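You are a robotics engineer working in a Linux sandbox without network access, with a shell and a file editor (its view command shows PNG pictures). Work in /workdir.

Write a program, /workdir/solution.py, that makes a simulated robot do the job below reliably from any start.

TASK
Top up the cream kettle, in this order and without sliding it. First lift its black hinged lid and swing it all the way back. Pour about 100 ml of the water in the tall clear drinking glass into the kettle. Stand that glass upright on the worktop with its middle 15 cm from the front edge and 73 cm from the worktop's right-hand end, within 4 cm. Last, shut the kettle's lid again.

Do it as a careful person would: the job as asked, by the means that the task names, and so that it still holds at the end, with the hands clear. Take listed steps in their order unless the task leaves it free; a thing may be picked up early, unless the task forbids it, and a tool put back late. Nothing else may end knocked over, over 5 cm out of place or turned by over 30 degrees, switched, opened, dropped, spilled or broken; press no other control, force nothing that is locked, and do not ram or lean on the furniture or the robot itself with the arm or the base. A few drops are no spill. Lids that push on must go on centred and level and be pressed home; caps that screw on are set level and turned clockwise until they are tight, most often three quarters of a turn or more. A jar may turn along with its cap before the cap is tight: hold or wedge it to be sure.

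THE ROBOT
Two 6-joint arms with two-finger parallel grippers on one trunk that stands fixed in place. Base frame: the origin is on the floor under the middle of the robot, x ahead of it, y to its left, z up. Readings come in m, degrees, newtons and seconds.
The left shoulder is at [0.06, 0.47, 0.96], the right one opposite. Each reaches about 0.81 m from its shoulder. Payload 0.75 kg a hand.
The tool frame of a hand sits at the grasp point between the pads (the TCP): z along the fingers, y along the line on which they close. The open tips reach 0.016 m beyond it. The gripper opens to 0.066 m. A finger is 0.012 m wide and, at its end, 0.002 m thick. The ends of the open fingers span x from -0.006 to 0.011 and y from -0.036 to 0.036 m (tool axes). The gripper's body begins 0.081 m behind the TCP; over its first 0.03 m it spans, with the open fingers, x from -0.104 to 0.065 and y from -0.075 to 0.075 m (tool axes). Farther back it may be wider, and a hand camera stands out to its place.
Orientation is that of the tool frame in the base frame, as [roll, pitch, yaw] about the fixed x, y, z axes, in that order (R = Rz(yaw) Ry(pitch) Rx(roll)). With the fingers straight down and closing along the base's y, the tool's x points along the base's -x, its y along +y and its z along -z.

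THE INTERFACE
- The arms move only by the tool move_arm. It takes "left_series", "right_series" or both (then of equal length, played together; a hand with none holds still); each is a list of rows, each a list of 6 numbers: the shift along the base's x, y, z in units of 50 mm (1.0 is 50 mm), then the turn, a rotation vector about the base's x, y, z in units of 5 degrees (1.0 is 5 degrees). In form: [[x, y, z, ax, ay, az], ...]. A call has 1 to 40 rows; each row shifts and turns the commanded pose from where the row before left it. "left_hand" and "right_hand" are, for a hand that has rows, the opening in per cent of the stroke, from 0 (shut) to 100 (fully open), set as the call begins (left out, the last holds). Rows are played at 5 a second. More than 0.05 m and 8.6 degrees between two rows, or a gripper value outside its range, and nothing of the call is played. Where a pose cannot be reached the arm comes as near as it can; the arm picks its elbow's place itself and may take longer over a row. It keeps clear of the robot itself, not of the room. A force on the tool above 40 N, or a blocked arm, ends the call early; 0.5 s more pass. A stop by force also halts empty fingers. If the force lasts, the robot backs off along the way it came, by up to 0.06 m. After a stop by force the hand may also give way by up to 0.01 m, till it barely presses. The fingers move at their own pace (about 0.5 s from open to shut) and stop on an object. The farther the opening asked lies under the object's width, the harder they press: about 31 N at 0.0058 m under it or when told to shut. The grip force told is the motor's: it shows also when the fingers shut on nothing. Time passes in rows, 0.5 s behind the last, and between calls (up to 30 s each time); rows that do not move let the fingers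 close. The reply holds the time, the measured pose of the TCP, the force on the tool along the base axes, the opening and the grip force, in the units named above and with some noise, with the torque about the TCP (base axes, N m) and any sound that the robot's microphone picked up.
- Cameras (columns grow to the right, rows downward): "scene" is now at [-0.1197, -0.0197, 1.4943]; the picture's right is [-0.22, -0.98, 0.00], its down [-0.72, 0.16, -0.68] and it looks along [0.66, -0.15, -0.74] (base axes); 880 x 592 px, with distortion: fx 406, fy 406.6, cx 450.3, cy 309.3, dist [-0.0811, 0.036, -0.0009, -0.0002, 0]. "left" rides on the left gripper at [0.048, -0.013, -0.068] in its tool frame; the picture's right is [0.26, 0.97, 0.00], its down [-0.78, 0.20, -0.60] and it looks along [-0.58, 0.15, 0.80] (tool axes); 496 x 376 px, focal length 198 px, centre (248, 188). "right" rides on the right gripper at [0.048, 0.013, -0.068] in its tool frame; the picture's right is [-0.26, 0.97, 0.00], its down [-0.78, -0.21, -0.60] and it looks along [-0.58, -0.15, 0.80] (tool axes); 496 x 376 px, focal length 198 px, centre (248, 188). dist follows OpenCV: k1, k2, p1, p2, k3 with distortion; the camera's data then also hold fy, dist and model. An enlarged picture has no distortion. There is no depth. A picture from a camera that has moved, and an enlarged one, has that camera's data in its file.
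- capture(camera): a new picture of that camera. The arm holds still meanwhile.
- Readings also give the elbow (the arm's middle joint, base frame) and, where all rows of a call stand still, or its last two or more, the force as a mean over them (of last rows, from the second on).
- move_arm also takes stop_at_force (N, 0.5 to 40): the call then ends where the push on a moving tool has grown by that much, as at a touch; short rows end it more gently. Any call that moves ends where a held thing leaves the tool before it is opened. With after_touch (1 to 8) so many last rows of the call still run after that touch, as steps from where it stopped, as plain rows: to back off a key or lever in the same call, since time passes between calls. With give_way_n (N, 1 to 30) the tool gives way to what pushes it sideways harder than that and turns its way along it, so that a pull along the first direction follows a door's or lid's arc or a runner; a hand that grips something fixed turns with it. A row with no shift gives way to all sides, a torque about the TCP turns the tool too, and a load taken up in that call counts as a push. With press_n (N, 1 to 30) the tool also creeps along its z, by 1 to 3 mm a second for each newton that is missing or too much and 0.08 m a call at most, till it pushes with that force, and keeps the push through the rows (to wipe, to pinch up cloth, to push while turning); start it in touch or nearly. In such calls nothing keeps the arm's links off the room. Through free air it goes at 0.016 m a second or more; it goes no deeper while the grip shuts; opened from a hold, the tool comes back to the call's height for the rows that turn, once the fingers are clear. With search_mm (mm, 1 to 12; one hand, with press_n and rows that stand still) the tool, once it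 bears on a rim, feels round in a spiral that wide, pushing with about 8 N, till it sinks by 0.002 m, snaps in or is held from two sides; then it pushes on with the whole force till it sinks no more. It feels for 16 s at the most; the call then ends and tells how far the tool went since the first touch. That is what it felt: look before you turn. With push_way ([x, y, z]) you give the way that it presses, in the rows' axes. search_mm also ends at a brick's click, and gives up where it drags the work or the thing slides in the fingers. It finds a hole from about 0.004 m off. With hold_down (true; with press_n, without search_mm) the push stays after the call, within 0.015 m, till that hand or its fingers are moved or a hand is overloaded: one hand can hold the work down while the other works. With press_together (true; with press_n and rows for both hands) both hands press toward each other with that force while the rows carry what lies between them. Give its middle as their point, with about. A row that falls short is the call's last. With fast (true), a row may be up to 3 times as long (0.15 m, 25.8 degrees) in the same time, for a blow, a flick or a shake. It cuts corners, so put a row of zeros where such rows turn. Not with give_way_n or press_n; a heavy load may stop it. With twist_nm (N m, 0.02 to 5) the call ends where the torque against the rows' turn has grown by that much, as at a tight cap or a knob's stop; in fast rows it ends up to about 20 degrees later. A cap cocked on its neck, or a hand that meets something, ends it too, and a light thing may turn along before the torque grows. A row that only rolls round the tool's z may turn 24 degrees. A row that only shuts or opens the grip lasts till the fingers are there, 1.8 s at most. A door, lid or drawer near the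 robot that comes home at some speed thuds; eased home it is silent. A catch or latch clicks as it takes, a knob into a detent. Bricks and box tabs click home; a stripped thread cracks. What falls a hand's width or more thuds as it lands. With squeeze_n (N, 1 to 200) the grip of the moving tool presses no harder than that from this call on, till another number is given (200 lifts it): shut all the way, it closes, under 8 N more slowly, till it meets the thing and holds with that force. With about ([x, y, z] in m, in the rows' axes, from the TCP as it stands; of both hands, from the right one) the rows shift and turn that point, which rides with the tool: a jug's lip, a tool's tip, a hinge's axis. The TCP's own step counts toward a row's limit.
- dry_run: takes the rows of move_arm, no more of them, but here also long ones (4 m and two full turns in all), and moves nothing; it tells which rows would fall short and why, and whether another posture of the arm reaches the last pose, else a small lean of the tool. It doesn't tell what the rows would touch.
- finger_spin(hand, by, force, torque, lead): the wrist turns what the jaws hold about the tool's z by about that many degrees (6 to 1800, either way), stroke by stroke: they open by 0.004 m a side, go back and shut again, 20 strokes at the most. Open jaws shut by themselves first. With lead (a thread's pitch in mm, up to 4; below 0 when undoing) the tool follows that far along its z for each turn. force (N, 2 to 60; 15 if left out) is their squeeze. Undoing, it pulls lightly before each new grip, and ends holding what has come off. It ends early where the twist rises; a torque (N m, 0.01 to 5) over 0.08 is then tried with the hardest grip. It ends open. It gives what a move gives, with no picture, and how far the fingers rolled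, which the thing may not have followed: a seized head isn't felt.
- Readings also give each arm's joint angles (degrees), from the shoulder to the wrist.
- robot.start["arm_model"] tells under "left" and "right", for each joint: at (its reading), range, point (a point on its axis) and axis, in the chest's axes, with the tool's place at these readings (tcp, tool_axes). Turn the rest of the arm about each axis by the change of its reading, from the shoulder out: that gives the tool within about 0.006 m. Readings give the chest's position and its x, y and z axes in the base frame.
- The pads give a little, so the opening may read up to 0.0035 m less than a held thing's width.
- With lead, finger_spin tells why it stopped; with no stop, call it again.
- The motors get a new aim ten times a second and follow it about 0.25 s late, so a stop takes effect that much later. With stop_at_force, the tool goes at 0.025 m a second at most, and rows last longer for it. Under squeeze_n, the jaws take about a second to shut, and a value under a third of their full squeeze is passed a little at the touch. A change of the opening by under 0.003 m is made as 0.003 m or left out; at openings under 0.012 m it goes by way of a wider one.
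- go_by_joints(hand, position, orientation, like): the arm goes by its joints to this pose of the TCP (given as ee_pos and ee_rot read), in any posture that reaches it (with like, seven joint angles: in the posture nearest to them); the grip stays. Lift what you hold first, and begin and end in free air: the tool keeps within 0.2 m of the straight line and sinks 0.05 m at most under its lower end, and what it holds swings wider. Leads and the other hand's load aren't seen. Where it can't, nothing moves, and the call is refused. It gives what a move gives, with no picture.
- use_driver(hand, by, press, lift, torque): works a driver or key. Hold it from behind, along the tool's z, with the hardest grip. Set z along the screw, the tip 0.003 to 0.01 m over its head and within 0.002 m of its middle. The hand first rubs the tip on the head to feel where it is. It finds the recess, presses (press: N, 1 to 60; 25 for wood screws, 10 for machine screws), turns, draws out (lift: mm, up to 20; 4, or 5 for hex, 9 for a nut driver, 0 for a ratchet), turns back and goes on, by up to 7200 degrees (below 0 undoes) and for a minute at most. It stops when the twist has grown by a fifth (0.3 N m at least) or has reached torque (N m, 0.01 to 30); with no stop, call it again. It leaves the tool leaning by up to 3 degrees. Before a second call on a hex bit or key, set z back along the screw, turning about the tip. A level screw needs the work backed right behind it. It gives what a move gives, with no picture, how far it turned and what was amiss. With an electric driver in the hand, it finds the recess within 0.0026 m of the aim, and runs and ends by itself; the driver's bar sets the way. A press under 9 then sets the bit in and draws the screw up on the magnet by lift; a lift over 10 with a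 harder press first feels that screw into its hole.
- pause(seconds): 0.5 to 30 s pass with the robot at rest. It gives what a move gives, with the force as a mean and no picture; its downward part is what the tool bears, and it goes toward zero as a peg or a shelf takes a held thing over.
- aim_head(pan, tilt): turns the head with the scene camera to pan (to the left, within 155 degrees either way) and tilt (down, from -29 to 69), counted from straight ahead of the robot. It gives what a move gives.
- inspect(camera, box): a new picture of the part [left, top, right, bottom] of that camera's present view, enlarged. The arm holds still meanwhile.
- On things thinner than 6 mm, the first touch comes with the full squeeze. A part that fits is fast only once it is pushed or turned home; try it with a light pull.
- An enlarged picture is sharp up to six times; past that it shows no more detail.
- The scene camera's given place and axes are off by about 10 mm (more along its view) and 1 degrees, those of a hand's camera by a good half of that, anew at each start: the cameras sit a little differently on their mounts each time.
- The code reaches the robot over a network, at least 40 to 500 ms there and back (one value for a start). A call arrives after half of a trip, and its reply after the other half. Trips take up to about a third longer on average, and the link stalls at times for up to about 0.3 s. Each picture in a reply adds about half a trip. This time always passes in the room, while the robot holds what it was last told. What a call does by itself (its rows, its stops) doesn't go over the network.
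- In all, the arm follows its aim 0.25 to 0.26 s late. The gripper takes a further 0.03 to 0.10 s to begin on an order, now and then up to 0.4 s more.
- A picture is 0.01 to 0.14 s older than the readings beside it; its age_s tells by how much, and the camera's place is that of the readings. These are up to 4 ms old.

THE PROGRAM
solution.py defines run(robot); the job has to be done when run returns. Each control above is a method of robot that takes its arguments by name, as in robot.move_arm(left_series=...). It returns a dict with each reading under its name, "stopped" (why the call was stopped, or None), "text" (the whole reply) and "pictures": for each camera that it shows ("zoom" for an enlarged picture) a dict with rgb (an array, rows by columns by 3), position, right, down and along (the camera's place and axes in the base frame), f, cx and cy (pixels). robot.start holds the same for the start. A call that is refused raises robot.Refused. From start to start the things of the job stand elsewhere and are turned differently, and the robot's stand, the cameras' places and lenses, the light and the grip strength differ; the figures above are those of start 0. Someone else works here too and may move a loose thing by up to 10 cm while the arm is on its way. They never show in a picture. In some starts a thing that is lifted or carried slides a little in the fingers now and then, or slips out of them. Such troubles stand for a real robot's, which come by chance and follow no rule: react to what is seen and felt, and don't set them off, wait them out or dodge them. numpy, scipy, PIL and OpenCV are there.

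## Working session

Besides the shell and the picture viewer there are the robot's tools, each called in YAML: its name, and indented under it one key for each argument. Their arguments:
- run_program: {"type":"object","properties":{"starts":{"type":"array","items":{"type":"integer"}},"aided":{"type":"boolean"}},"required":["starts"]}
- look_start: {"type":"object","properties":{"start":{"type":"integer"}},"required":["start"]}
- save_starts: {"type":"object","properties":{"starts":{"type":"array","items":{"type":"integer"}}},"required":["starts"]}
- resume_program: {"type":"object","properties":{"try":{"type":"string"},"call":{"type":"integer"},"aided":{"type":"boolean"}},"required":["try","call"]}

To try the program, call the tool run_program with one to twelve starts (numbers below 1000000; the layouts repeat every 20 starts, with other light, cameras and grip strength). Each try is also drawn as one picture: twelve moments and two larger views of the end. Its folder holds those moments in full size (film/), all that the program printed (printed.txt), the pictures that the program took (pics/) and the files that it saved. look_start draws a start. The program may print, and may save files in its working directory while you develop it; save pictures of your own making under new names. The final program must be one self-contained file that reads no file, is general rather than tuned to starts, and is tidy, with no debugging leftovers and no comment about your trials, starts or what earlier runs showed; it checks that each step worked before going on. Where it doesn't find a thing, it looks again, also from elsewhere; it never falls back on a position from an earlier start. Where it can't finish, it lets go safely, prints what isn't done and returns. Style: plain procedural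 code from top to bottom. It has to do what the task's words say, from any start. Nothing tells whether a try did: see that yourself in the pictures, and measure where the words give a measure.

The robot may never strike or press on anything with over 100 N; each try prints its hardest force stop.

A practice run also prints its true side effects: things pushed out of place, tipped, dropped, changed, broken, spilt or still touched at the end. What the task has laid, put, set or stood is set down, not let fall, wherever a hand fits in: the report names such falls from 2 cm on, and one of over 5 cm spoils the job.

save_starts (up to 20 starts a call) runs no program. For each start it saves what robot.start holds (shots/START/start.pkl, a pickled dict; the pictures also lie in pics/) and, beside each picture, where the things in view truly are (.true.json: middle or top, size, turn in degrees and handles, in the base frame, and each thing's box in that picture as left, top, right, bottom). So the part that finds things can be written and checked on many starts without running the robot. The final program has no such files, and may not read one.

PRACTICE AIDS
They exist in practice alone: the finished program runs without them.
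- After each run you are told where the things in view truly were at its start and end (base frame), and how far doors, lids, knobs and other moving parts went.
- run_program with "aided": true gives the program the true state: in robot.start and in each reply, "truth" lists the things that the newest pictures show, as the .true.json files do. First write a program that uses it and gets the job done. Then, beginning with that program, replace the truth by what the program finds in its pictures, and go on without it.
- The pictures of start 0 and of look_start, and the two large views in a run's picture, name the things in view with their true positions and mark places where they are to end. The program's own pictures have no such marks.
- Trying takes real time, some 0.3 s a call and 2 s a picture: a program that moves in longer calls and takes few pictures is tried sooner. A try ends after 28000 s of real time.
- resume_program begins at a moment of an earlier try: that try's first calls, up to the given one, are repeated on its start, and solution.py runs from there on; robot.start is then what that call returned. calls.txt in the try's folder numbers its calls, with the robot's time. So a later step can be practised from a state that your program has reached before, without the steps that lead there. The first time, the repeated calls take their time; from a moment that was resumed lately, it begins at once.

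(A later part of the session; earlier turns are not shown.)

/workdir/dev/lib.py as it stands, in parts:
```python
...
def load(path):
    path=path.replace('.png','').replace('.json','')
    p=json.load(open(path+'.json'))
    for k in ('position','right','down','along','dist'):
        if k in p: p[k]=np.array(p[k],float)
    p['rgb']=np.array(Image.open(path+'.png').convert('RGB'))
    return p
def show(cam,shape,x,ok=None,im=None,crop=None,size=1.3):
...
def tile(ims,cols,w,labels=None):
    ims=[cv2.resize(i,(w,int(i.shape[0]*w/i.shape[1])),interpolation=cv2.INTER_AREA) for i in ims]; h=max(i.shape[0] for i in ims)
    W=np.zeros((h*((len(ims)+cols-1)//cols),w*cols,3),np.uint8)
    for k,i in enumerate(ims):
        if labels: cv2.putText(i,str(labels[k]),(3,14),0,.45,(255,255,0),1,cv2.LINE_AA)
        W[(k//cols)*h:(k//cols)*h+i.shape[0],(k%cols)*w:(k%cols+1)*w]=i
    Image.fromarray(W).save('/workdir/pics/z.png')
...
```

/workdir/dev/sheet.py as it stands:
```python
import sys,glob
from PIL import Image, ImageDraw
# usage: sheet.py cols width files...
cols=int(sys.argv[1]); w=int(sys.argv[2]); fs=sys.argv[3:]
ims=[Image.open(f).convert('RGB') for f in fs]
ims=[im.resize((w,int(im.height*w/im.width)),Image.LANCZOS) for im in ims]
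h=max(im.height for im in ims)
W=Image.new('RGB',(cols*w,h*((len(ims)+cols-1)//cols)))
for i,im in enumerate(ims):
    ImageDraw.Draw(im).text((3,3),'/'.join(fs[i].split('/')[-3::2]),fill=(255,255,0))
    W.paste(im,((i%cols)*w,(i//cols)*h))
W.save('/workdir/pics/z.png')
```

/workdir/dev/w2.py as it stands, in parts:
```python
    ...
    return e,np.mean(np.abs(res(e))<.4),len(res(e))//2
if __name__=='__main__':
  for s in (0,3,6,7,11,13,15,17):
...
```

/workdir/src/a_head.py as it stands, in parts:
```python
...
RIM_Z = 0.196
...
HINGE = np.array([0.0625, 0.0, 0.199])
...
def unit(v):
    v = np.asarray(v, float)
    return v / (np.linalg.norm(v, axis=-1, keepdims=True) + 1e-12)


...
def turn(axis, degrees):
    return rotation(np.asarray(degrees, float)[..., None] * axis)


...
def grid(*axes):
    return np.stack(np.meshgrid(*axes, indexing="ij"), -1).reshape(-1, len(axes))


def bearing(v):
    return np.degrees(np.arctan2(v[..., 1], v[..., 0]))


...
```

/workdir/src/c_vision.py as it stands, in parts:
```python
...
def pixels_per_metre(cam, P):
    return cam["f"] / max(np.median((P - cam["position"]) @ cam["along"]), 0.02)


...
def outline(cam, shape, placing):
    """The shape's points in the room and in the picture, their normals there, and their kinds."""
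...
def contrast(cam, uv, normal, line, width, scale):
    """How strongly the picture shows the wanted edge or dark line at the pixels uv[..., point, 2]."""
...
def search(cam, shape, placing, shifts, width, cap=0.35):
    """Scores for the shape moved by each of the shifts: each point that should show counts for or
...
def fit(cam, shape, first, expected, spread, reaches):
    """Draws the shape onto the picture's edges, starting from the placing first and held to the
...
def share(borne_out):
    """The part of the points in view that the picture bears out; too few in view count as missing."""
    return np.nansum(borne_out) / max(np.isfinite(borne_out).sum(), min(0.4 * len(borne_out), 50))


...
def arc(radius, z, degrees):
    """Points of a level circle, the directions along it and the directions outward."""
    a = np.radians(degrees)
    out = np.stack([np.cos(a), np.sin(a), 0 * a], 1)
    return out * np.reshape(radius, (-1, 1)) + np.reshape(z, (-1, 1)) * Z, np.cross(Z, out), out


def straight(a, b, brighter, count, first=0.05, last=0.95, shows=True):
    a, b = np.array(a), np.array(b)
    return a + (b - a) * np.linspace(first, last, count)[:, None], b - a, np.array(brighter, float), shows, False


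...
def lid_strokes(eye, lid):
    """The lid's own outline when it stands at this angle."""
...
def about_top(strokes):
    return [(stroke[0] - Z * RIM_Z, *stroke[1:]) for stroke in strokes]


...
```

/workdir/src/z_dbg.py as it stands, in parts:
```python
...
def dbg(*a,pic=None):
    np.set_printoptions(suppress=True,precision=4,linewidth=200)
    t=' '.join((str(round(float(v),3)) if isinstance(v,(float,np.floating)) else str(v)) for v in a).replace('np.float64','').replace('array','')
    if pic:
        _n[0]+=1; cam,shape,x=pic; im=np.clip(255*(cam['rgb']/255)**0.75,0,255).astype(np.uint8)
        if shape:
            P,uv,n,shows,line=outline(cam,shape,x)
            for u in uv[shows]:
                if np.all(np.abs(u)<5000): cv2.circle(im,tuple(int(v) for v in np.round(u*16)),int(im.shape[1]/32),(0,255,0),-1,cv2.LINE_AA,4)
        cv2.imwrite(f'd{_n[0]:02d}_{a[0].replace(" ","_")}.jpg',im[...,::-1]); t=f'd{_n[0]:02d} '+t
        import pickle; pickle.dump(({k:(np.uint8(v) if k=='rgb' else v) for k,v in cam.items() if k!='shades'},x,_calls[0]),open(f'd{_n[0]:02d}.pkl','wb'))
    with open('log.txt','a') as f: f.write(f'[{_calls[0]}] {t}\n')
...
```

```bash
cd /workdir/runs && for d in 013_start1 013_start2; do cat $d/log.txt | cut -c1-170; done
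```

```text
[6] corner ((0.2410000000000001), (-0.5799999999999997)) head [-0.0061  0.0041 -0.0017  0.0582 -0.5326 -0.1849]
[8] d01 kettle [  0.4325  -0.0277   1.1038 -70.6786  -0.4239  -0.1292   0.    ] [(0.8055555555555556), (0.47393364928909953)]
[10] d02 glass [ 0.3459 -0.3569  1.0592  0.0003 -0.1105 -0.247   0.0639] 0.979 0.875 189.093
[10] STEP poured 0.0 lid 0 to goal [-0.0451 -0.5069  0.    ]
[13] mount right [-0.0031  0.0026  0.0027] [(0.9868421052631579), (0.631578947368421)]
[13] d03 knob look right 0.767 [-0.0029  0.0062  0.0045] [ 1.4049 -0.658   0.5929]
[15] d04 knob look right 0.827 [-0.004   0.0077  0.0035] [ 1.2942 -1.0868 -0.7139]
[18] knob grip 0.021
[19] swung [-0.8595  1.4174  1.5251] 0.021
[19] swung [-0.8595  1.4174  1.5251] 0.021
[21] released []
[24] d05 kettle [  0.4305  -0.0253   1.1052 -72.7964  -0.0063   0.0102  82.0001] [(0.6277777777777778), (0.6729857819905213)]
[26] d06 glass [ 0.346  -0.357   1.059   0.0002 -0.1066 -0.2322  0.0639] 0.958 0.917 189.117
[26] STEP poured -0.024 lid 82 to goal [-0.045 -0.507  0.   ]
[26] carry plan ('right', -1, 0) 7.416 pour -inf [0.316 0.07  0.91 ] 17.831 15.857
[28] d07 glass look right 0.917 0.896 [0.0008 0.0041 0.0028] [ 2.4908 -2.0656 -0.    ] 0.064
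[30] d08 glass look right 0.104 0.812 [0.0006 0.0051 0.003 ] [ 1.2299 -1.5524 -0.0002] 0.064
[33] d09 glass look right 0.312 0.75 [0.0006 0.0057 0.0035] [ 0.8037 -0.8682  0.0008] 0.064
[35] at glass [0.0003 0.0002 0.001 ] [-0.2, -0.2, -9.8]
[36] glass grip 0.06 28.1
[38] d10 held right [ 0.0063 -0.0034 -0.0067] [-0.4373 -0.2897  0.0073] 0.896 0.06
[40] d11 held right [-0.0026 -0.0006  0.0015] [ 0.1644 -1.0953  0.0138] 0.958 0.06
[43] d12 held right [-0.0016 -0.0005  0.0013] [-0.3389  0.1333  0.0013] 0.958 0.06
[44] near [-0.0003 -0.0026  0.0077] [-0.6, 4.1, 2.3]
[45] down [ 0.0002 -0.0002 -0.0043] [-1.9, -1.8, 4.2]
[50] d13 kettle [  0.4305  -0.0253   1.1052 -72.8036  -0.0014  -0.0114  82.0001] [(0.6277777777777778), (0.6729857819905213)]
[52] d14 glass [ 0.3091  0.0701  1.06    0.0004  0.1399 -0.2305  0.0644] 1.0 0.792 187.889
[52] STEP poured 1.205 lid 82 to goal [-0.0819 -0.0799  0.    ]
[52] carry plan ('left', 1, 0) 14.7 pour 14.7 [0.316 0.07  0.91 ] 18.831 15.955
[55] mount left [-0.0094  0.0041  0.0039] [(0.9078947368421053), (0.8289473684210527)]
[55] d15 glass look left 0.521 0.75 [-0.0025  0.0033 -0.0005] [ 0.7574  1.5471 -0.0004] 0.063
[57] d16 glass look left 0.0 0.646 [-0.0032  0.0031  0.0009] [ 0.7697  1.8097 -0.0004] 0.064
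[59] d17 glass look left 0.0 0.646 [-0.0036  0.0028  0.0012] [0.938  1.5174 0.0005] 0.064
[61] at glass [-0.0006  0.     -0.0018] [-8.2, 7.5, 0.1]
[62] glass grip 0.061 27.7
[64] d18 held left [-0.0001 -0.0003 -0.003 ] [ 0.0886 -2.1146 -0.039 ] 0.917 0.061
[64] pour plan 14.7 [-63.2052   1.      20.       0.008    0.065    0.07     0.09  ]
[66] d19 held left [ 0.0024 -0.0032 -0.0021] [-0.0715  1.0365  0.0263] 0.917 0.061
[69] d20 pouring 73.963
[70] tilt 73.963 reached 73.909 [ 0.     -0.0006  0.0027] []
[73] d21 held left [-0.0009  0.0038  0.0021] [-0.2175 -1.2593  0.0048] 0.812 0.061
[75] d22 held left [-0.0002  0.0002  0.0006] [-0.3828 -0.408   0.0019] 0.792 0.061
[75] d23 level 0.821 likely 114.601 seen 109.043
[75] poured 80.05 lag -0.584
[77] d24 held left [ 0.0031 -0.0024 -0.002 ] [-0.5678  1.5937  0.0058] 0.875 0.061
[77] hold change [ 0.0007 -0.0002 -0.    ] [0.0059 0.2113 0.0427]
[80] d25 pouring 76.043
[81] tilt 76.043 reached 75.862 [-0.0007 -0.001   0.0026] []
[84] d26 held left [-0.0009  0.0037  0.0014] [-0.2454 -1.7166  0.0046] 0.75 0.061
[86] d27 held left [-0.0001  0.      0.0002] [-0.0546 -0.0114 -0.0004] 0.75 0.061
[86] d28 level 0.692 likely 90.758 seen 89.368
[86] poured 99.726 lag -0.736
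[86] carry plan ('left', 1, 0) 18.488 pour -inf [0.391 0.15  0.91 ] 18.831 18.831
[88] d29 held left [ 0.0047  0.001  -0.0029] [-0.1778  0.8175  0.0048] 0.896 0.061
[90] d30 held left [-0.0024 -0.0011  0.0012] [-0.0725 -0.0218  0.0004] 0.875 0.061
[91] near [-0.0013  0.0007  0.0083] [-0.6, -2.0, 2.7]
[92] STOPPED move_arm stopped in row 9 (left hand): the force on the tool changed by as much as was asked; the commanded pose now lies on the row's line, as far along as 
[92] down [-0.0011 -0.0006 -0.0051] [-4.2, -1.1, -1.1]
[97] d31 kettle [  0.4305  -0.0252   1.1052 -72.7566  -0.0433   0.0061  82.0001] [(0.6222222222222222), (0.6872037914691943)]
[99] d32 glass [ 0.3849  0.1484  1.0587  0.0004  0.1488 -0.102   0.0997] 0.958 0.812 96.593
[99] STEP poured 92.5 lid 82 to goal [-0.0061 -0.0016  0.    ]
[102] d33 knob look right 0.56 [-0.0046  0.0056  0.0052] [ 0.0478  0.3278 -1.7161]
[104] d34 knob look right 0.631 [-0.0056  0.0081  0.0059] [-0.9293  0.1643 -2.7601]
[107] released ['heard: click']
[110] d35 kettle [  0.4309  -0.024    1.104  -73.217   -0.5361  -0.1792   0.    ] [(0.8388888888888889), (0.4786729857819905)]
[112] d36 glass [ 0.3847  0.1483  1.0589  0.0003  0.1293 -0.0793  0.0996] 0.979 0.854 96.834
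[112] STEP poured 92.259 lid 0 to goal [-0.0063 -0.0017  0.    ]
[6] corner ((0.2410000000000001), (-0.5279999999999997)) head [-0.0047 -0.0107 -0.0035  1.1339  0.6018  1.1196]
[8] d01 kettle [  0.4222   0.0213   1.1034 -21.5379   0.0381  -0.0857   0.    ] [(0.7935483870967742), (0.430939226519337)]
[10] d02 glass [ 0.4104 -0.3264  1.059   0.0002 -0.0142 -0.1782  0.0731] 0.958 0.875 165.322
[10] STEP poured 0.0 lid 0 to goal [ 0.0194 -0.5284  0.    ]
[13] mount right [-0.0021 -0.0038 -0.0025] [(0.631578947368421), (0.4473684210526316)]
[13] d03 knob look right 0.84 [ 0.0046 -0.0017  0.0108] [ 0.166   1.6157 -0.0247]
[15] mount right [-0.0021 -0.0038 -0.0025] [(0.618421052631579), (0.4605263157894737)]
[15] d04 knob look right 0.843 [ 0.0039 -0.0018  0.0105] [ 0.3289  1.5049 -0.0157]
[18] knob grip 0.021
[19] swung [2.5214 1.0833 1.7793] 0.02
[20] swung [-1.5185 -0.257   1.5492] 0.019
[22] released []
[25] d05 kettle [  0.4224   0.0208   1.1047 -20.824   -0.0015   0.0033  82.    ] [(0.5222929936305732), (0.6830601092896175)]
[27] d06 glass [ 0.4103 -0.3263  1.0591  0.0001 -0.0096 -0.1661  0.0731] 0.958 0.917 165.311
[27] STEP poured 0.011 lid 82 to goal [ 0.0193 -0.5283  0.    ]
[27] carry plan ('right', 1, 1) 13.174 pour 13.174 [ 0.416 -0.318  0.91 ] 18.831 18.831
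[30] mount right [-0.0032 -0.0031 -0.0005] [(0.9078947368421053), (0.9605263157894737)]
[30] d07 glass look right 0.542 0.729 [ 0.0106 -0.0055  0.0026] [0.1827 1.2402 0.0005] 0.073
[35] d08 glass look right 0.208 0.917 [ 0.0101 -0.0051 -0.0021] [2.2644 0.8825 0.0015] 0.072
[37] d09 glass look right 0.0 0.979 [ 0.0094 -0.0052 -0.0007] [1.6608 0.3643 0.0001] 0.073
[38] at glass [-0.0007 -0.0009  0.0002] [-9.8, -1.1, 2.1]
[39] glass grip 0.059 32.8
[41] d10 held right [ 0.0057 -0.0024 -0.0043] [-0.5013 -0.41    0.0074] 0.875 0.059
[41] pour plan 11.095 [87.5583  1.      0.      0.018   0.065   0.07    0.09  ]
[43] d11 held right [-0.0034 -0.0044 -0.0111] [ 1.4679 -0.6186  0.0358] 0.771 0.059
[46] d12 pouring 76.493
[47] tilt 76.493 reached 76.285 [-0.0005  0.0001  0.0011] []
[50] d13 held right [ 0.0017 -0.0057 -0.0073] [ 1.297  -1.0648 -0.0039] 0.792 0.059
[52] d14 held right [ 0.003  -0.0011 -0.0028] [ 0.1346  0.0626 -0.0003] 0.792 0.059
[52] d15 level 0.818 likely 92.246 seen 101.305
[52] poured 64.017 lag 0.972
[54] d16 held right [-0.0059  0.0045 -0.0017] [-1.6428 -0.4374  0.0036] 0.75 0.059
[54] hold change [-0.0106  0.0035  0.0048] [-0.223   0.1212 -0.6279]
[57] d17 pouring 80.267
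[58] tilt 80.267 reached 80.073 [0.0017 0.0012 0.0012] ['heard: click']
[61] d18 held right [ 0.0012 -0.0064  0.0034] [ 0.9692 -0.3404  0.0116] 0.792 0.059
[63] d19 held right [ 0.0011  0.0001 -0.0011] [ 0.0919 -0.3622 -0.0009] 0.854 0.059
[63] d20 level 0.771 likely 66.99 seen 60.498
[63] poured 104.824 lag 0.211
[63] carry plan ('right', 1, 1) 9.851 pour -inf [ 0.336 -0.218  0.91 ] 18.831 18.831
[65] d21 held right [-0.0019  0.0002 -0.0011] [0.0907 0.6938 0.0036] 0.729 0.059
[68] d22 held right [-0.0025  0.0005  0.0025] [0.1712 0.5448 0.001 ] 0.833 0.059
[69] near [-0.0007 -0.0016  0.0029] [0.8, 0.3, 2.6]
[70] STOPPED move_arm stopped in row 8 (right hand): the force on the tool changed by as much as was asked; the commanded pose now lies on the row's line, as far along as
[70] down [ 0.0017  0.0011 -0.0044] [-3.0, -1.4, -2.1]
[75] d23 kettle [  0.4233   0.0208   1.1034 -21.9068   0.0041   0.0019   0.    ] [(0.7612903225806451), (0.4585635359116022)]
[77] d24 glass [ 0.3348 -0.2262  1.0592 -0.0003  0.0611 -0.1399  0.1111] 0.979 0.854 66.936
[77] STEP poured 98.386 lid 0 to goal [-0.0562 -0.4282  0.    ]
[77] carry plan ('left', -1, 0) 15.177 pour -inf [0.391 0.202 0.91 ] 15.177 17.831
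[80] mount left [-0.0026  0.0039 -0.0013] [(1.0), (0.9473684210526315)]
[80] d25 glass look left 0.729 0.854 [ 0.0057 -0.0004 -0.0002] [ 0.7264 -0.8864 -0.    ] 0.111
[82] d26 glass look left 0.104 0.812 [ 0.0055 -0.0013 -0.0034] [-0.8008 -0.9792  0.    ] 0.111
[87] d27 glass look left 0.0 0.833 [ 0.0053 -0.0007  0.0012] [ 0.4053 -0.3169  0.0001] 0.111
[89] at glass [-0.0001  0.0004 -0.0002] [-5.3, 28.2, 1.3]
[90] glass grip 0.059 33.0
[92] d28 held left [ 0.0026 -0.0012 -0.004 ] [-0.4373 -0.3841  0.0007] 0.938 0.059
[93] STOPPED move_arm stopped in row 3 (left hand): the force on the tool passed its limit at 40 N (the readings are from after the stop); the commanded pose is now the m
[94] d29 TROUBLE the left arm was stopped: stopped in row 3 (left hand): the force on the tool passed its limit at 40 N (the readings are from after the stop); the comman
```

```bash
cd /workdir/runs/013_start2 && python3 ../../dev/sheet.py 3 520 d04*.jpg d05*.jpg d12*.jpg d17*.jpg d28*.jpg d29*.jpg; cat moves.txt | cut -c1-200; ls -la --time-style=full-iso d*.jpg | awk '{print $7,$9}' | cut -c1-8,19- | tr '\n' ' '
```

```text
[12] right d 303 err [  3.3   1.1 -15.8] q [37. 15. 71.] dq [ 32.   53.2 -40.6  -0.   -0.2  -0.1] qerr [ 0.03  0.63  1.47 -0.09  0.79 -0.31] play [ 1.  1. -1. -1. -1.  1.]
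[14] right d 18 err [ 2.   0.6 -0.7] q [38. 18. 65.] dq [ 1.1  2.7 -4.9 -0.  -0.5  2.4] qerr [-0.09  0.44 -0.57 -0.09 -0.19 -0.21] play [ 1.  1. -1. -1. -1.  1.]
[16] right d 54 err [-1.1 -0.1 -1. ] q [42. 22. 67.] dq [ 3.5  4.3  1.4  2.   6.2 -3.4] qerr [ 0.05 -0.18  0.52  0.32  0.19 -0.55] play [ 1.  1.  1.  1.  1. -1.]
[17] right d 1 err [-0.5  0.9 -0.3] q [42. 22. 67.] dq [-0.1  0.2 -0.5 -0.3 -0.2  0.5] qerr [ 0.09  0.12 -0.14 -0.01 -0.04  0.15] play [-0.8  1.  -1.  -1.  -1.   1. ]
[19] right d 100 err [2.5 2.1 0. ] q [31. 37. 56.] dq [-10.9  14.9 -10.3  48.7 -14.7  41.4] qerr [ 0.22 -0.34  0.15 -0.53  1.69  1.04] play [-1.  1.  1.  1.  1.  1.]
[20] right d 3 err [-1.7  1.4  0.2] q [31. 37. 56.] dq [-0.2  0.3 -0.2  0.5 -1.7 -1. ] qerr [ 0.16 -0.05 -0.13 -0.38  0.04  0.19] play [-1.  1. -1.  1. -1. -1.]
[22] right d 65 err [-0.3 -1.3 -0.4] q [24. 37. 57.] dq [-7.   0.3  1.1 -0.7 -7.1  0.7] qerr [-0.13 -0.21  0.33 -0.18 -0.15  0.1 ] play [-1.  1.  0. -1. -1.  1.]
[23] right d 430 err [-8.2 -0.7  8.8] q [  5. -41. 109.] dq [-18.8 -77.2  52.6   0.   -0.   -0.1] qerr [ 0.09 -0.52 -1.21  0.2   0.02  0.29] play [-1. -1.  1. -1.  1.  1.]
[29] right d 297 err [ 2.3 -2.7 -5.6] q [-23. -17. 133.] dq [-27.1  22.3  23.6   0.1   0.2  -0.2] qerr [-0.32  1.26 -0.18 -0.31 -0.1  -0.03] play [ 1.   1.  -1.  -0.4  1.   1. ]
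[31] right d 66 err [-0.9  2.1  1. ] q [-14.  -7. 136.] dq [  8.    9.6   2.7   8.    9.  -11.2] qerr [ 0.3  -0.2   0.27  0.51 -0.03 -0.34] play [ 1.  1.  1.  1.  1. -1.]
[32] right d 3 err [ 0.9  0.  -1.7] q [-14.  -7. 136.] dq [-0.3  0.2 -0.3 -0.5  0.   0.3] qerr [ 0.21  0.07  0.   -0.04  0.61  0.28] play [-1.  1. -1. -1.  1.  1.]
[33] right d 2 err [-0.   0.4  2.7] q [-15.  -7. 136.] dq [-0.2 -0.1 -0.   0.  -0.6 -0.3] qerr [-0.   -0.2  -0.31 -0.21 -0.36  0.22] play [-1.  -1.  -1.   0.5 -1.  -1. ]
[34] right d 3 err [ 0.3 -0.4 -2.3] q [-15.  -7. 136.] dq [ 0.   0.2  0.3  0.2  0.4 -0.2] qerr [-0.04  0.31  0.22  0.31  0.15 -0.28] play [-0.9  1.   1.   1.   1.  -1. ]
[36] right d 3 err [-0.6  0.3 -0.1] q [-15.  -5. 137.] dq [-0.4  1.3  0.8  2.1 -1.6 -2.6] qerr [ 0.01 -0.01 -0.09 -0.32 -0.12  0.17] play [-1.  1.  1.  1. -1. -1.]
[38] right d 45 err [-0.7 -0.9  0.2] q [ -6.  -3. 135.] dq [ 9.4  2.4 -2.6  6.2  7.5 -0.3] qerr [-0.26 -0.01  0.1  -0.03 -0.37 -0.2 ] play [ 1.  1. -1.  1.  1. -1.]
[40] right d 30 err [-0.7  0.2 -5.4] q [ -6.  -7. 132.] dq [ 0.  -4.1 -2.6 -3.8 -0.1  7.7] qerr [ 0.17  0.33  0.45 -0.02  0.51 -0.29] play [ 1. -1. -1. -1. -1.  1.]
[42] right d 423 err [  8.1   7.2 -12.8] q [54.  7. 80.] dq [ 59.3  12.  -50.5 -30.6  20.4  60. ] qerr [ 0.02  2.16 -1.34 -1.7   0.14  0.21] play [ 1.  1. -1. -1. -1.  1.]
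[44] right d 44 err [ 1.1  1.4 -0.8] q [43. 19. 74.] dq [-10.8  12.6  -6.9  27.6 -22.9  35.7] qerr [ 0.42 -0.68  0.71 -0.82  2.08  0.17] play [-1.  1. -1.  1. -1.  1.]
[45] right d 13 err [-1.   0.1  0.7] q [42. 21. 73.] dq [-1.1  1.8 -1.8  5.8 -4.3 10.6] qerr [ 0.18 -0.45  0.55  0.05  0.65 -0.31] play [-1.  1. -1.  1. -1.  1.]
[48] right d 54 err [ 1.1  1.9 -4.3] q [53.  8. 74.] dq [ 11.3 -14.    3.9 -36.   21.2 -40.3] qerr [-0.67  1.71 -2.48 -0.32 -3.69  1.24] play [ 1. -1.  1. -1.  1. -1.]
[49] right d 417 err [ -6.3 -11.2  18.5] q [ -8. -12. 130.] dq [-57.6 -18.2  55.9  32.9 -12.8 -60.2] qerr [-2.98 -2.41 -0.23 -0.68 -3.6   1.46] play [-1.  -1.   1.  -0.5 -1.  -1. ]
[51] right d 31 err [ 0.2 -0.5 -1.5] q [ -3. -10. 131.] dq [ 4.4  2.5  0.8 -0.1  5.4 -0.7] qerr [ 0.02  0.04  0.07 -0.18  0.28 -0.15] play [ 1.   1.   1.  -0.9  1.  -1. ]
[53] right d 417 err [ 2.   1.3 -5.3] q [54.  7. 77.] dq [ 56.9  16.4 -54.  -31.6  14.3  58.4] qerr [-0.17  0.6  -0.14  0.05 -0.39  0.26] play [ 1.   1.  -1.   1.  -1.   0.8]
[55] right d 53 err [-0.1  1.  -2.3] q [43. 20. 74.] dq [-10.9  13.2  -3.8  33.2 -20.5  34.8] qerr [ 0.53 -1.03  1.07 -1.57  2.35  0.2 ] play [-1.  1. -1.  1. -1.  1.]
[56] right d 12 err [1.3 1.2 0.7] q [42. 22. 72.] dq [-1.   1.9 -1.8  5.6 -3.8  8.2] qerr [ 0.05  0.18 -0.52 -0.3   0.31  0.25] play [-1.  1. -1.  1. -1.  1.]
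[59] right d 55 err [ 0.8  0.6 -3.8] q [53.  8. 74.] dq [ 11.6 -15.    5.3 -37.1  22.  -43.8] qerr [-0.87  1.6  -2.41  0.05 -4.11  0.94] play [ 1. -1.  1. -1.  1. -1.]
[60] right d 411 err [-6.  -9.9 14. ] q [ -7. -13. 129.] dq [-57.4 -19.5  54.7  30.7 -12.9 -56.1] qerr [-2.61 -1.99  0.08 -0.27 -3.04  0.56] play [-1.  1.  1.  1.  1. -1.]
[62] right d 36 err [-0.8 -0.6  1.5] q [ -3. -10. 131.] dq [ 4.1  3.3  1.9  1.9  5.2 -3.9] qerr [-0.13 -0.33 -0.03 -0.32 -0.13  0.7 ] play [ 1.  1.  1.  1.  1. -1.]
[64] right d 134 err [ 2.7 -1.3 -0.1] q [ 16. -12. 130.] dq [19.7 -2.5 -0.9 -2.5 -0.8  4. ] qerr [-0.45  0.36 -0.12  0.39 -0.25 -0.64] play [ 1.  1. -1. -1. -1. -1.]
[66] right d 14 err [-1.   1.   2.9] q [ 17. -11. 131.] dq [ 0.3  1.4  1.5  1.6  0.8 -3.7] qerr [ 0.35 -0.51 -0.36 -0.73  0.3   1.12] play [ 1.  1.  1.  1.  1. -1.]
[67] right d 3 err [-1.6  1.  -1.5] q [ 17. -11. 132.] dq [-0.4  0.5  0.4  0.7 -0.3 -1.1] qerr [ 0.28 -0.02  0.46  0.56  0.22 -0.15] play [-1.  1.  1.  1. -1. -1.]
[69] right d 13 err [-0.7 -1.6 -1.1] q [ 16.  -9. 133.] dq [-0.5  1.9  0.6  1.2  0.1 -3.8] qerr [-0.29 -0.07  0.18 -0.32 -0.24 -0.19] play [-1.  1.  1.  1.  1. -1.]
[72] right d 65 err [0.9 1.2 6.9] q [  2. -13. 137.] dq [-14.1  -4.6   3.5  -8.  -11.5  -0.5] qerr [ 0.17 -0.69 -0.53  0.27 -0.13  0.15] play [-1. -1.  1. -1. -1. -1.]
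[73] right d 302 err [3.1 0.3 3.9] q [  5. -39. 109.] dq [  2.6 -27.  -26.7   0.1  -0.   -0. ] qerr [ 0.02  0.82 -1.2  -0.17 -0.07 -0.17] play [ 1. -1. -1. -1.  1.  1.]
[79] left d 754 err [ -2.5  -3.  -20.4] q [78. 32. 71.] dq [ 72.5  69.6 -40.    0.   -0.5  -0.7] qerr [ 0.23  1.49  0.55 -0.83 -0.32  0.92] play [-1.  1. -1.  1. -1. -1.]
[81] left d 57 err [-0.2  1.  -0.6] q [75. 41. 64.] dq [-2.3  9.2 -7.2 -6.3 -2.6  5.3] qerr [-0.06 -0.24  0.51 -0.38 -0.26  0.43] play [-1.  1. -1. -1. -1.  1.]
[83] left d 3 err [ 0.4 -0.7  2.3] q [75. 41. 64.] dq [ 0.1  0.5  0.5 -5.4 -0.5  6.2] qerr [ 0.04  0.05 -0.18 -1.16  0.14  1.05] play [ 0.9  1.   1.  -1.  -1.   1. ]
[84] left d 2 err [-0.5  0.  -1.4] q [75. 41. 64.] dq [-0.  -0.   0.2  1.2 -0.1 -1.1] qerr [ 0.02  0.07 -0.27  2.06  0.11 -1.9 ] play [-0.5 -0.6  1.   1.  -1.  -1. ]
[85] left d 1 err [ 0.3 -0.7  1.9] q [75. 41. 64.] dq [-0.  -0.1  0.3 -2.1 -0.1  1.9] qerr [ 0.04  0.07 -0.26 -0.49  0.14  0.54] play [-1. -1.  1. -1. -1.  1.]
[86] left d 2 err [-0.9 -0.3 -0.9] q [75. 41. 65.] dq [-0.  -0.1  0.3  0.5 -0.1 -0.5] qerr [ 0.06  0.02  0.26 -1.05 -0.16  0.89] play [-1. -1.  1.  1. -1. -1.]
[88] left d 45 err [ 0.8  1.7 -4.9] q [73. 53. 43.] dq [ -1.9  11.4 -22.9  27.8   3.7 -30.3] qerr [-0.15 -0.28  1.3  -0.92 -0.6   1.1 ] play [-1.  1. -1.  1.  1. -1.]
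[89] left d 5 err [-0.1  0.4 -0.2] q [74. 53. 41.] dq [ 0.1  0.3 -1.3  0.9  0.6 -1.1] qerr [ 0.1   0.11 -0.35  0.36  0.66 -0.24] play [ 1.  1. -1.  1.  1. -1.]
[91] left d 30 err [-0.5 -0.9 -7.7] q [74. 53. 36.] dq [ 0.  -0.3 -5.3  7.1  3.7 -8.2] qerr [ 0.01  0.47  0.26  0.01 -0.26  0.32] play [ 1.   0.7 -1.   1.   1.  -1. ]
15:16:07 d01_kettle.jpg 15:16:12 d02_glass.jpg 15:16:26 d03_knob_look.jpg 15:16:30 d04_knob_look.jpg 15:17:15 d05_kettle.jpg 15:17:20 d06_glass.jpg 15:17:33 d07_glass_look.jpg 15:17:46 d08_glass_look.jpg 15:17:49 d09_glass_look.jpg 15:18:05 d10_held.jpg 15:18:22 d11_held.jpg 15:20:21 d12_pouring.jpg 15:23:59 d13_held.jpg 15:24:09 d14_held.jpg 15:24:09 d15_level.jpg 15:24:27 d16_held.jpg 15:25:36 d17_pouring.jpg 15:27:28 d18_held.jpg 15:27:43 d19_held.jpg 15:27:43 d20_level.jpg 15:27:59 d21_held.jpg 15:28:14 d22_held.jpg 15:28:52 d23_kettle.jpg 15:29:01 d24_glass.jpg 15:29:29 d25_glass_look.jpg 15:29:39 d26_glass_look.jpg 15:29:58 d27_glass_look.jpg 15:30:22 d28_held.jpg 15:30:36 d29_TROUBLE.jpg 
```

View /workdir/pics/z.png

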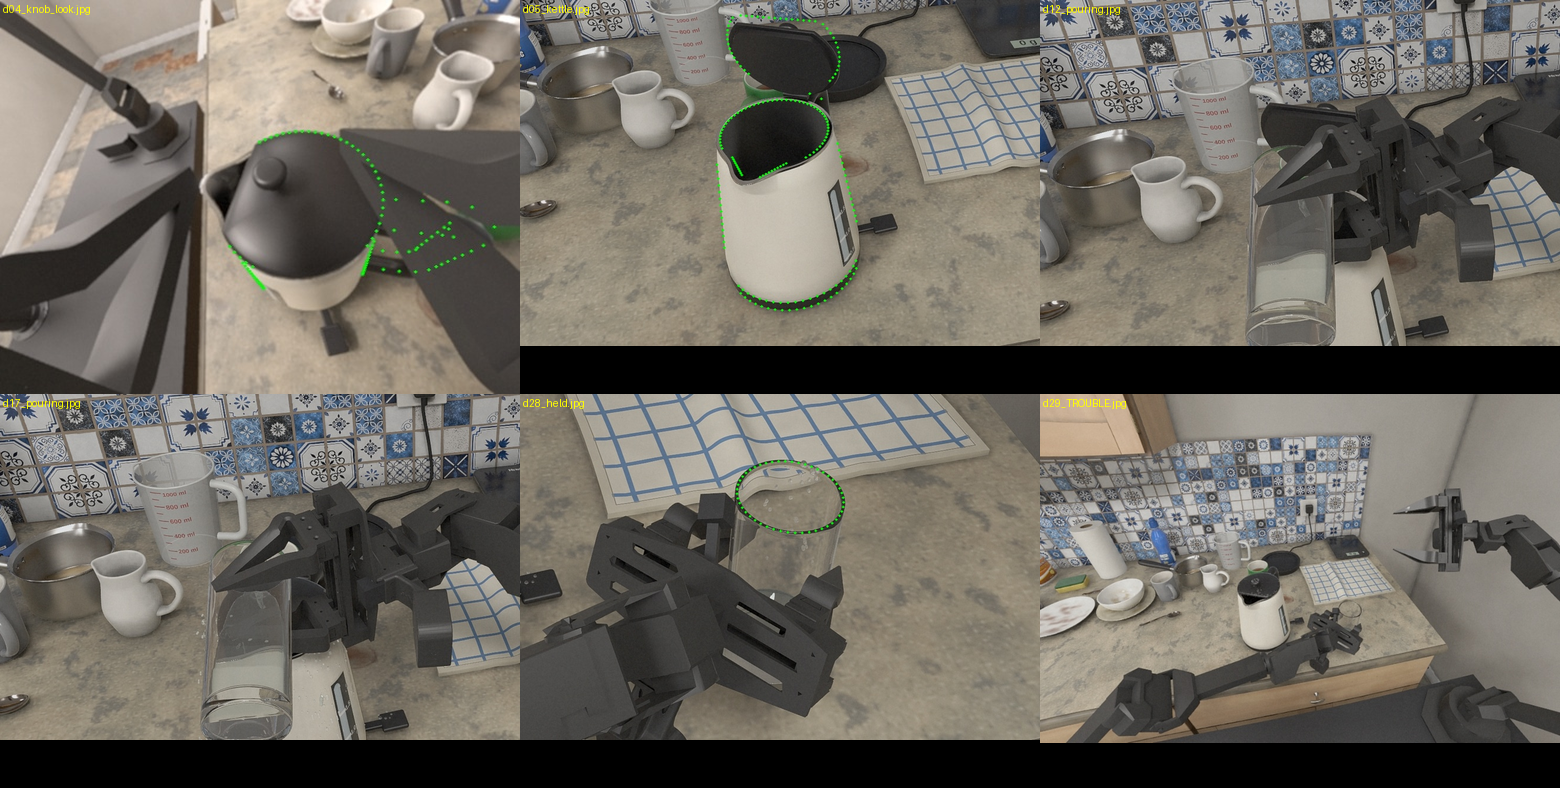

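```bash
cd /workdir
cd dev && cat > a1.py <<'E'
from lib import *
def L(p):
    c,x,n=pickle.load(open(p.replace('.jpg','')[:p.rindex('/')+4]+'.pkl','rb')); return c,x
# lid angle
for f in sorted(glob.glob('../runs/013_*/d*_kettle.jpg')):
    c,x=L(f)
    if x[6]<20: continue
    angs=np.arange(50,91,1.)
    shape=lambda eye,lid: about_top(lid_strokes(eye+Z*RIM_Z,lid))
    sc=[search(c,shape,np.r_[x[:6],a],np.zeros((1,3)),.0015)[0] for a in angs]
    a=angs[np.argmax(sc)]
    x2,b=fit(c,kettle_shape,np.r_[x[:6],a],np.r_[x[:6],a],[.02,.02,.004,10,.4,.4,3],(.004,.003,.002))
    print(f[8:],a,round(max(sc),1),round(sc[32],1),x2[[3,6]],round(share(b),2))
# water arcs
for f in sorted(glob.glob('../runs/013_*/d*_glass.jpg')):
    c,x=L(f); P,uv,n,sh,line=outline(c,glass_shape,x); sc=pixels_per_metre(c,P)
    off=np.arange(-12,12.1,.5); con=contrast(c,uv+off[:,None,None]*n,n,line,1.5,sc)[:,48:]
    ang=(np.arange(0,360,7.5)-bearing(c['position']-x[:3])+180)%360-180
    out=[]
    for m in (np.abs(ang)<40,np.abs(ang)>140,np.abs(np.abs(ang)-90)<25):
        pr=np.nanmean(con[:,m],1); out.append((round(off[pr.argmax()]/sc*1000,2),round(float(pr.max()),2)))
    print(f[8:],round(x[6],4),'near,far,side',out)
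E
python3 a1.py | sed 's/np.float64//g'
```

```text
013_start1/d05_kettle.jpg 80.0 3.9 -5.7 [-72.8    80.015] 0.66
013_start1/d13_kettle.jpg 80.0 3.5 -6.5 [-72.8386  80.082 ] 0.65
013_start1/d31_kettle.jpg 80.0 4.0 -6.4 [-72.8483  79.9948] 0.67
013_start2/d05_kettle.jpg 73.0 2.4 -10.0 [-21.3637  72.8266] 0.66
013_start1/d02_glass.jpg 0.0639 near,far,side [((0.17), 0.29), ((0.17), 0.32), ((-0.34), 0.16)]
013_start1/d06_glass.jpg 0.0639 near,far,side [((0.17), 0.3), ((0.17), 0.32), ((-0.34), 0.17)]
013_start1/d14_glass.jpg 0.0644 near,far,side [((0.0), 0.3), ((1.2), 0.19), ((0.17), 0.15)]
013_start1/d32_glass.jpg 0.0997 near,far,side [((-0.17), 0.16), ((0.0), 0.16), ((-0.35), 0.12)]
013_start1/d36_glass.jpg 0.0996 near,far,side [((-0.17), 0.16), ((0.0), 0.16), ((-0.52), 0.12)]
013_start2/d02_glass.jpg 0.0731 near,far,side [((0.0), 0.24), ((0.0), 0.34), ((-0.51), 0.1)]
013_start2/d06_glass.jpg 0.0731 near,far,side [((0.0), 0.23), ((0.0), 0.3), ((-0.51), 0.09)]
013_start2/d24_glass.jpg 0.1111 near,far,side [((-0.52), 0.25), ((0.0), 0.17), ((1.21), 0.09)]
```

```bash
cd /workdir/dev && cat > a2.py <<'E'
from lib import *
def L(p):
    c,x,n=pickle.load(open(p[:p.rindex('/')+4]+'.pkl','rb')); return c,x
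def withrgb(run,d):
    c,x=L(f'../runs/{run}/{d}')
    if 'rgb' not in c:
        im=np.array(Image.open(glob.glob(f'../runs/{run}/{d}*.jpg')[0]).convert('L')).astype(float)
        best=None
        for z in glob.glob(f'../runs/{run}/pics/*_zoom.png'):
            r=np.array(Image.open(z).convert('RGB'))
            if r.shape[:2]!=im.shape: continue
            e=np.abs(255*(r.mean(2)/255)**.75-im).mean()
            if not best or e<best[0]: best=(e,r)
        c['rgb']=best[1]
    return c,x
if __name__=='__main__':
    ims=[]
    shape=lambda eye,lid: about_top(lid_strokes(eye+Z*RIM_Z,lid))
    for run,d,a in (('013_start1','d05',82),('013_start2','d05',73),('010_start0','d05',82)):
        c,x=withrgb(run,d); x=np.r_[x[:6],a]
        ims.append(show(c,shape,x,crop=1.5,size=.7))
    tile(ims,3,520)
E
python3 a2.py
```

```text
(no output)
```

View /workdir/pics/z.png

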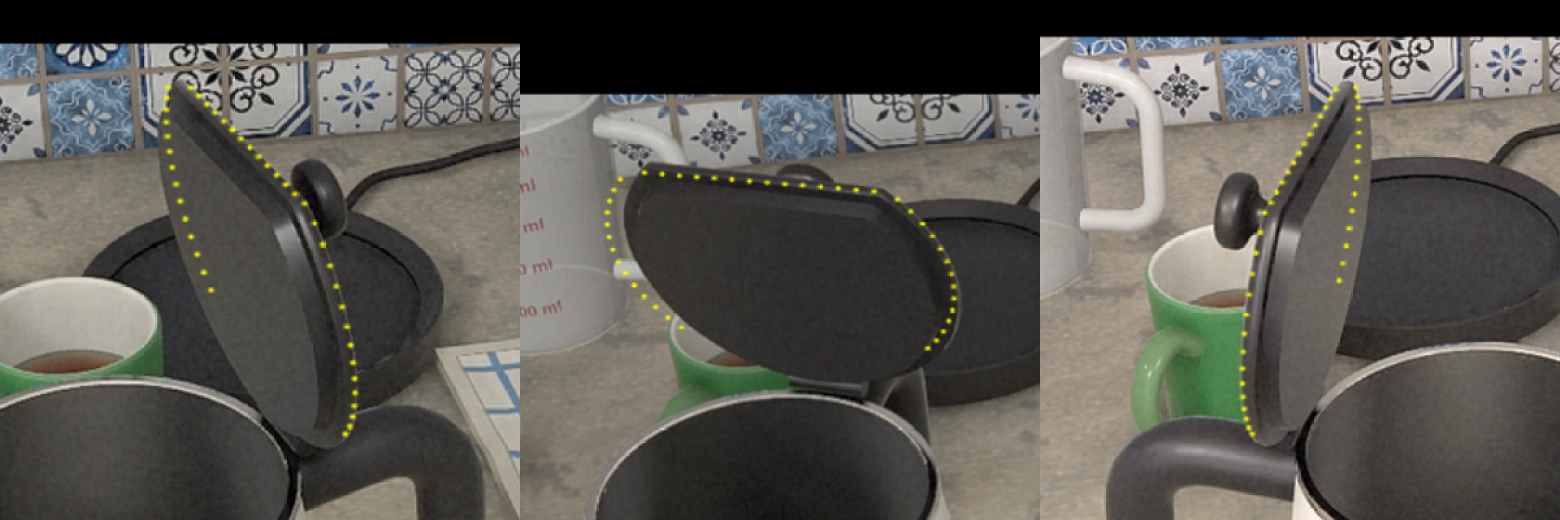

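```bash
cd /workdir/dev && cat > a3.py <<'E'
from a2 import *
def mk(ra,za,rb,zb,xa,xb):
    def lid_strokes(eye, lid):
        swing = turn(Y, lid)
        seen_from = (eye - HINGE) @ swing + HINGE
        rings=[]
        for r,z,front in ((ra,za,xa),(rb,zb,xb)):
            half=np.sqrt(r*r-front*front); end=np.degrees(np.arccos(front/r))-2
            side=np.linspace(50,end,14)
            P,T,out=(np.vstack(pair) for pair in zip(arc(r,z,np.r_[-side,side]),np.broadcast_arrays(*straight([front,-half,z],[front,half,z],-X,14)[:3])))
            rings.append(P)
        N = unit(np.cross(T, seen_from - P))
        N *= np.sign((N * out).sum(1))[:, None]
        P=np.where(((rings[0]-rings[1])*N).sum(1,keepdims=True)+.002>0,rings[0]+.002*N,rings[1])
        return [((P - HINGE) @ swing.T + HINGE, T @ swing.T, N @ swing.T, True, False)]
    return lambda eye,lid: about_top(lid_strokes(eye+Z*RIM_Z,lid))
D=[withrgb(*a) for a in (('013_start1','d05'),('010_start0','d05'),('011_start0','d27'),('011_start1','d07'),('011_start1','d17'),('011_start1','d37'))]
def sc(v): return sum(search(c,mk(*v),np.r_[x[:6],81.9],np.zeros((1,3)),.001)[0] for c,x in D)
v=np.array([.0575,.199,.051,.190,-.037,-.031]); best=sc(v); print(best); rng=np.random.default_rng(0)
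for k in range(900):
    w=v+rng.normal(size=6)*.0012*(rng.random(6)<.4); s=sc(w)
    if s>best: v,best=w,s
print(v,best)
shape=mk(*v); ims=[]
for c,x in D[:2]+[withrgb('013_start2','d05')]:
    G=grid(x[3]+np.arange(-4,4.1,1),np.arange(60,91,1.)); s=[search(c,shape,np.r_[x[:3],g[0],x[4:6],g[1]],np.zeros((1,3)),.0015)[0] for g in G]
    g=G[np.argmax(s)]; print(x[3],g,max(s)); ims.append(show(c,shape,np.r_[x[:3],g[0],x[4:6],g[1]],crop=1.5,size=.7))
tile(ims,3,400)
E
python3 a3.py
```

```text
-24.57309953980148
[ 0.0552  0.1963  0.0434  0.187  -0.0385 -0.0418] 65.43852392286063
-72.79636362701284 [-72.7964  82.    ] 7.624034439027309
69.28183455458615 [67.2818 83.    ] 11.501097268238663
-20.824000416665417 [-24.824  75.   ] 20.465585064888003/workdir/dev/a3.py:8: RuntimeWarning: invalid value encountered in sqrt
  half=np.sqrt(r*r-front*front); end=np.degrees(np.arccos(front/r))-2
/workdir/dev/a3.py:8: RuntimeWarning: invalid value encountered in arccos
  half=np.sqrt(r*r-front*front); end=np.degrees(np.arccos(front/r))-2
```

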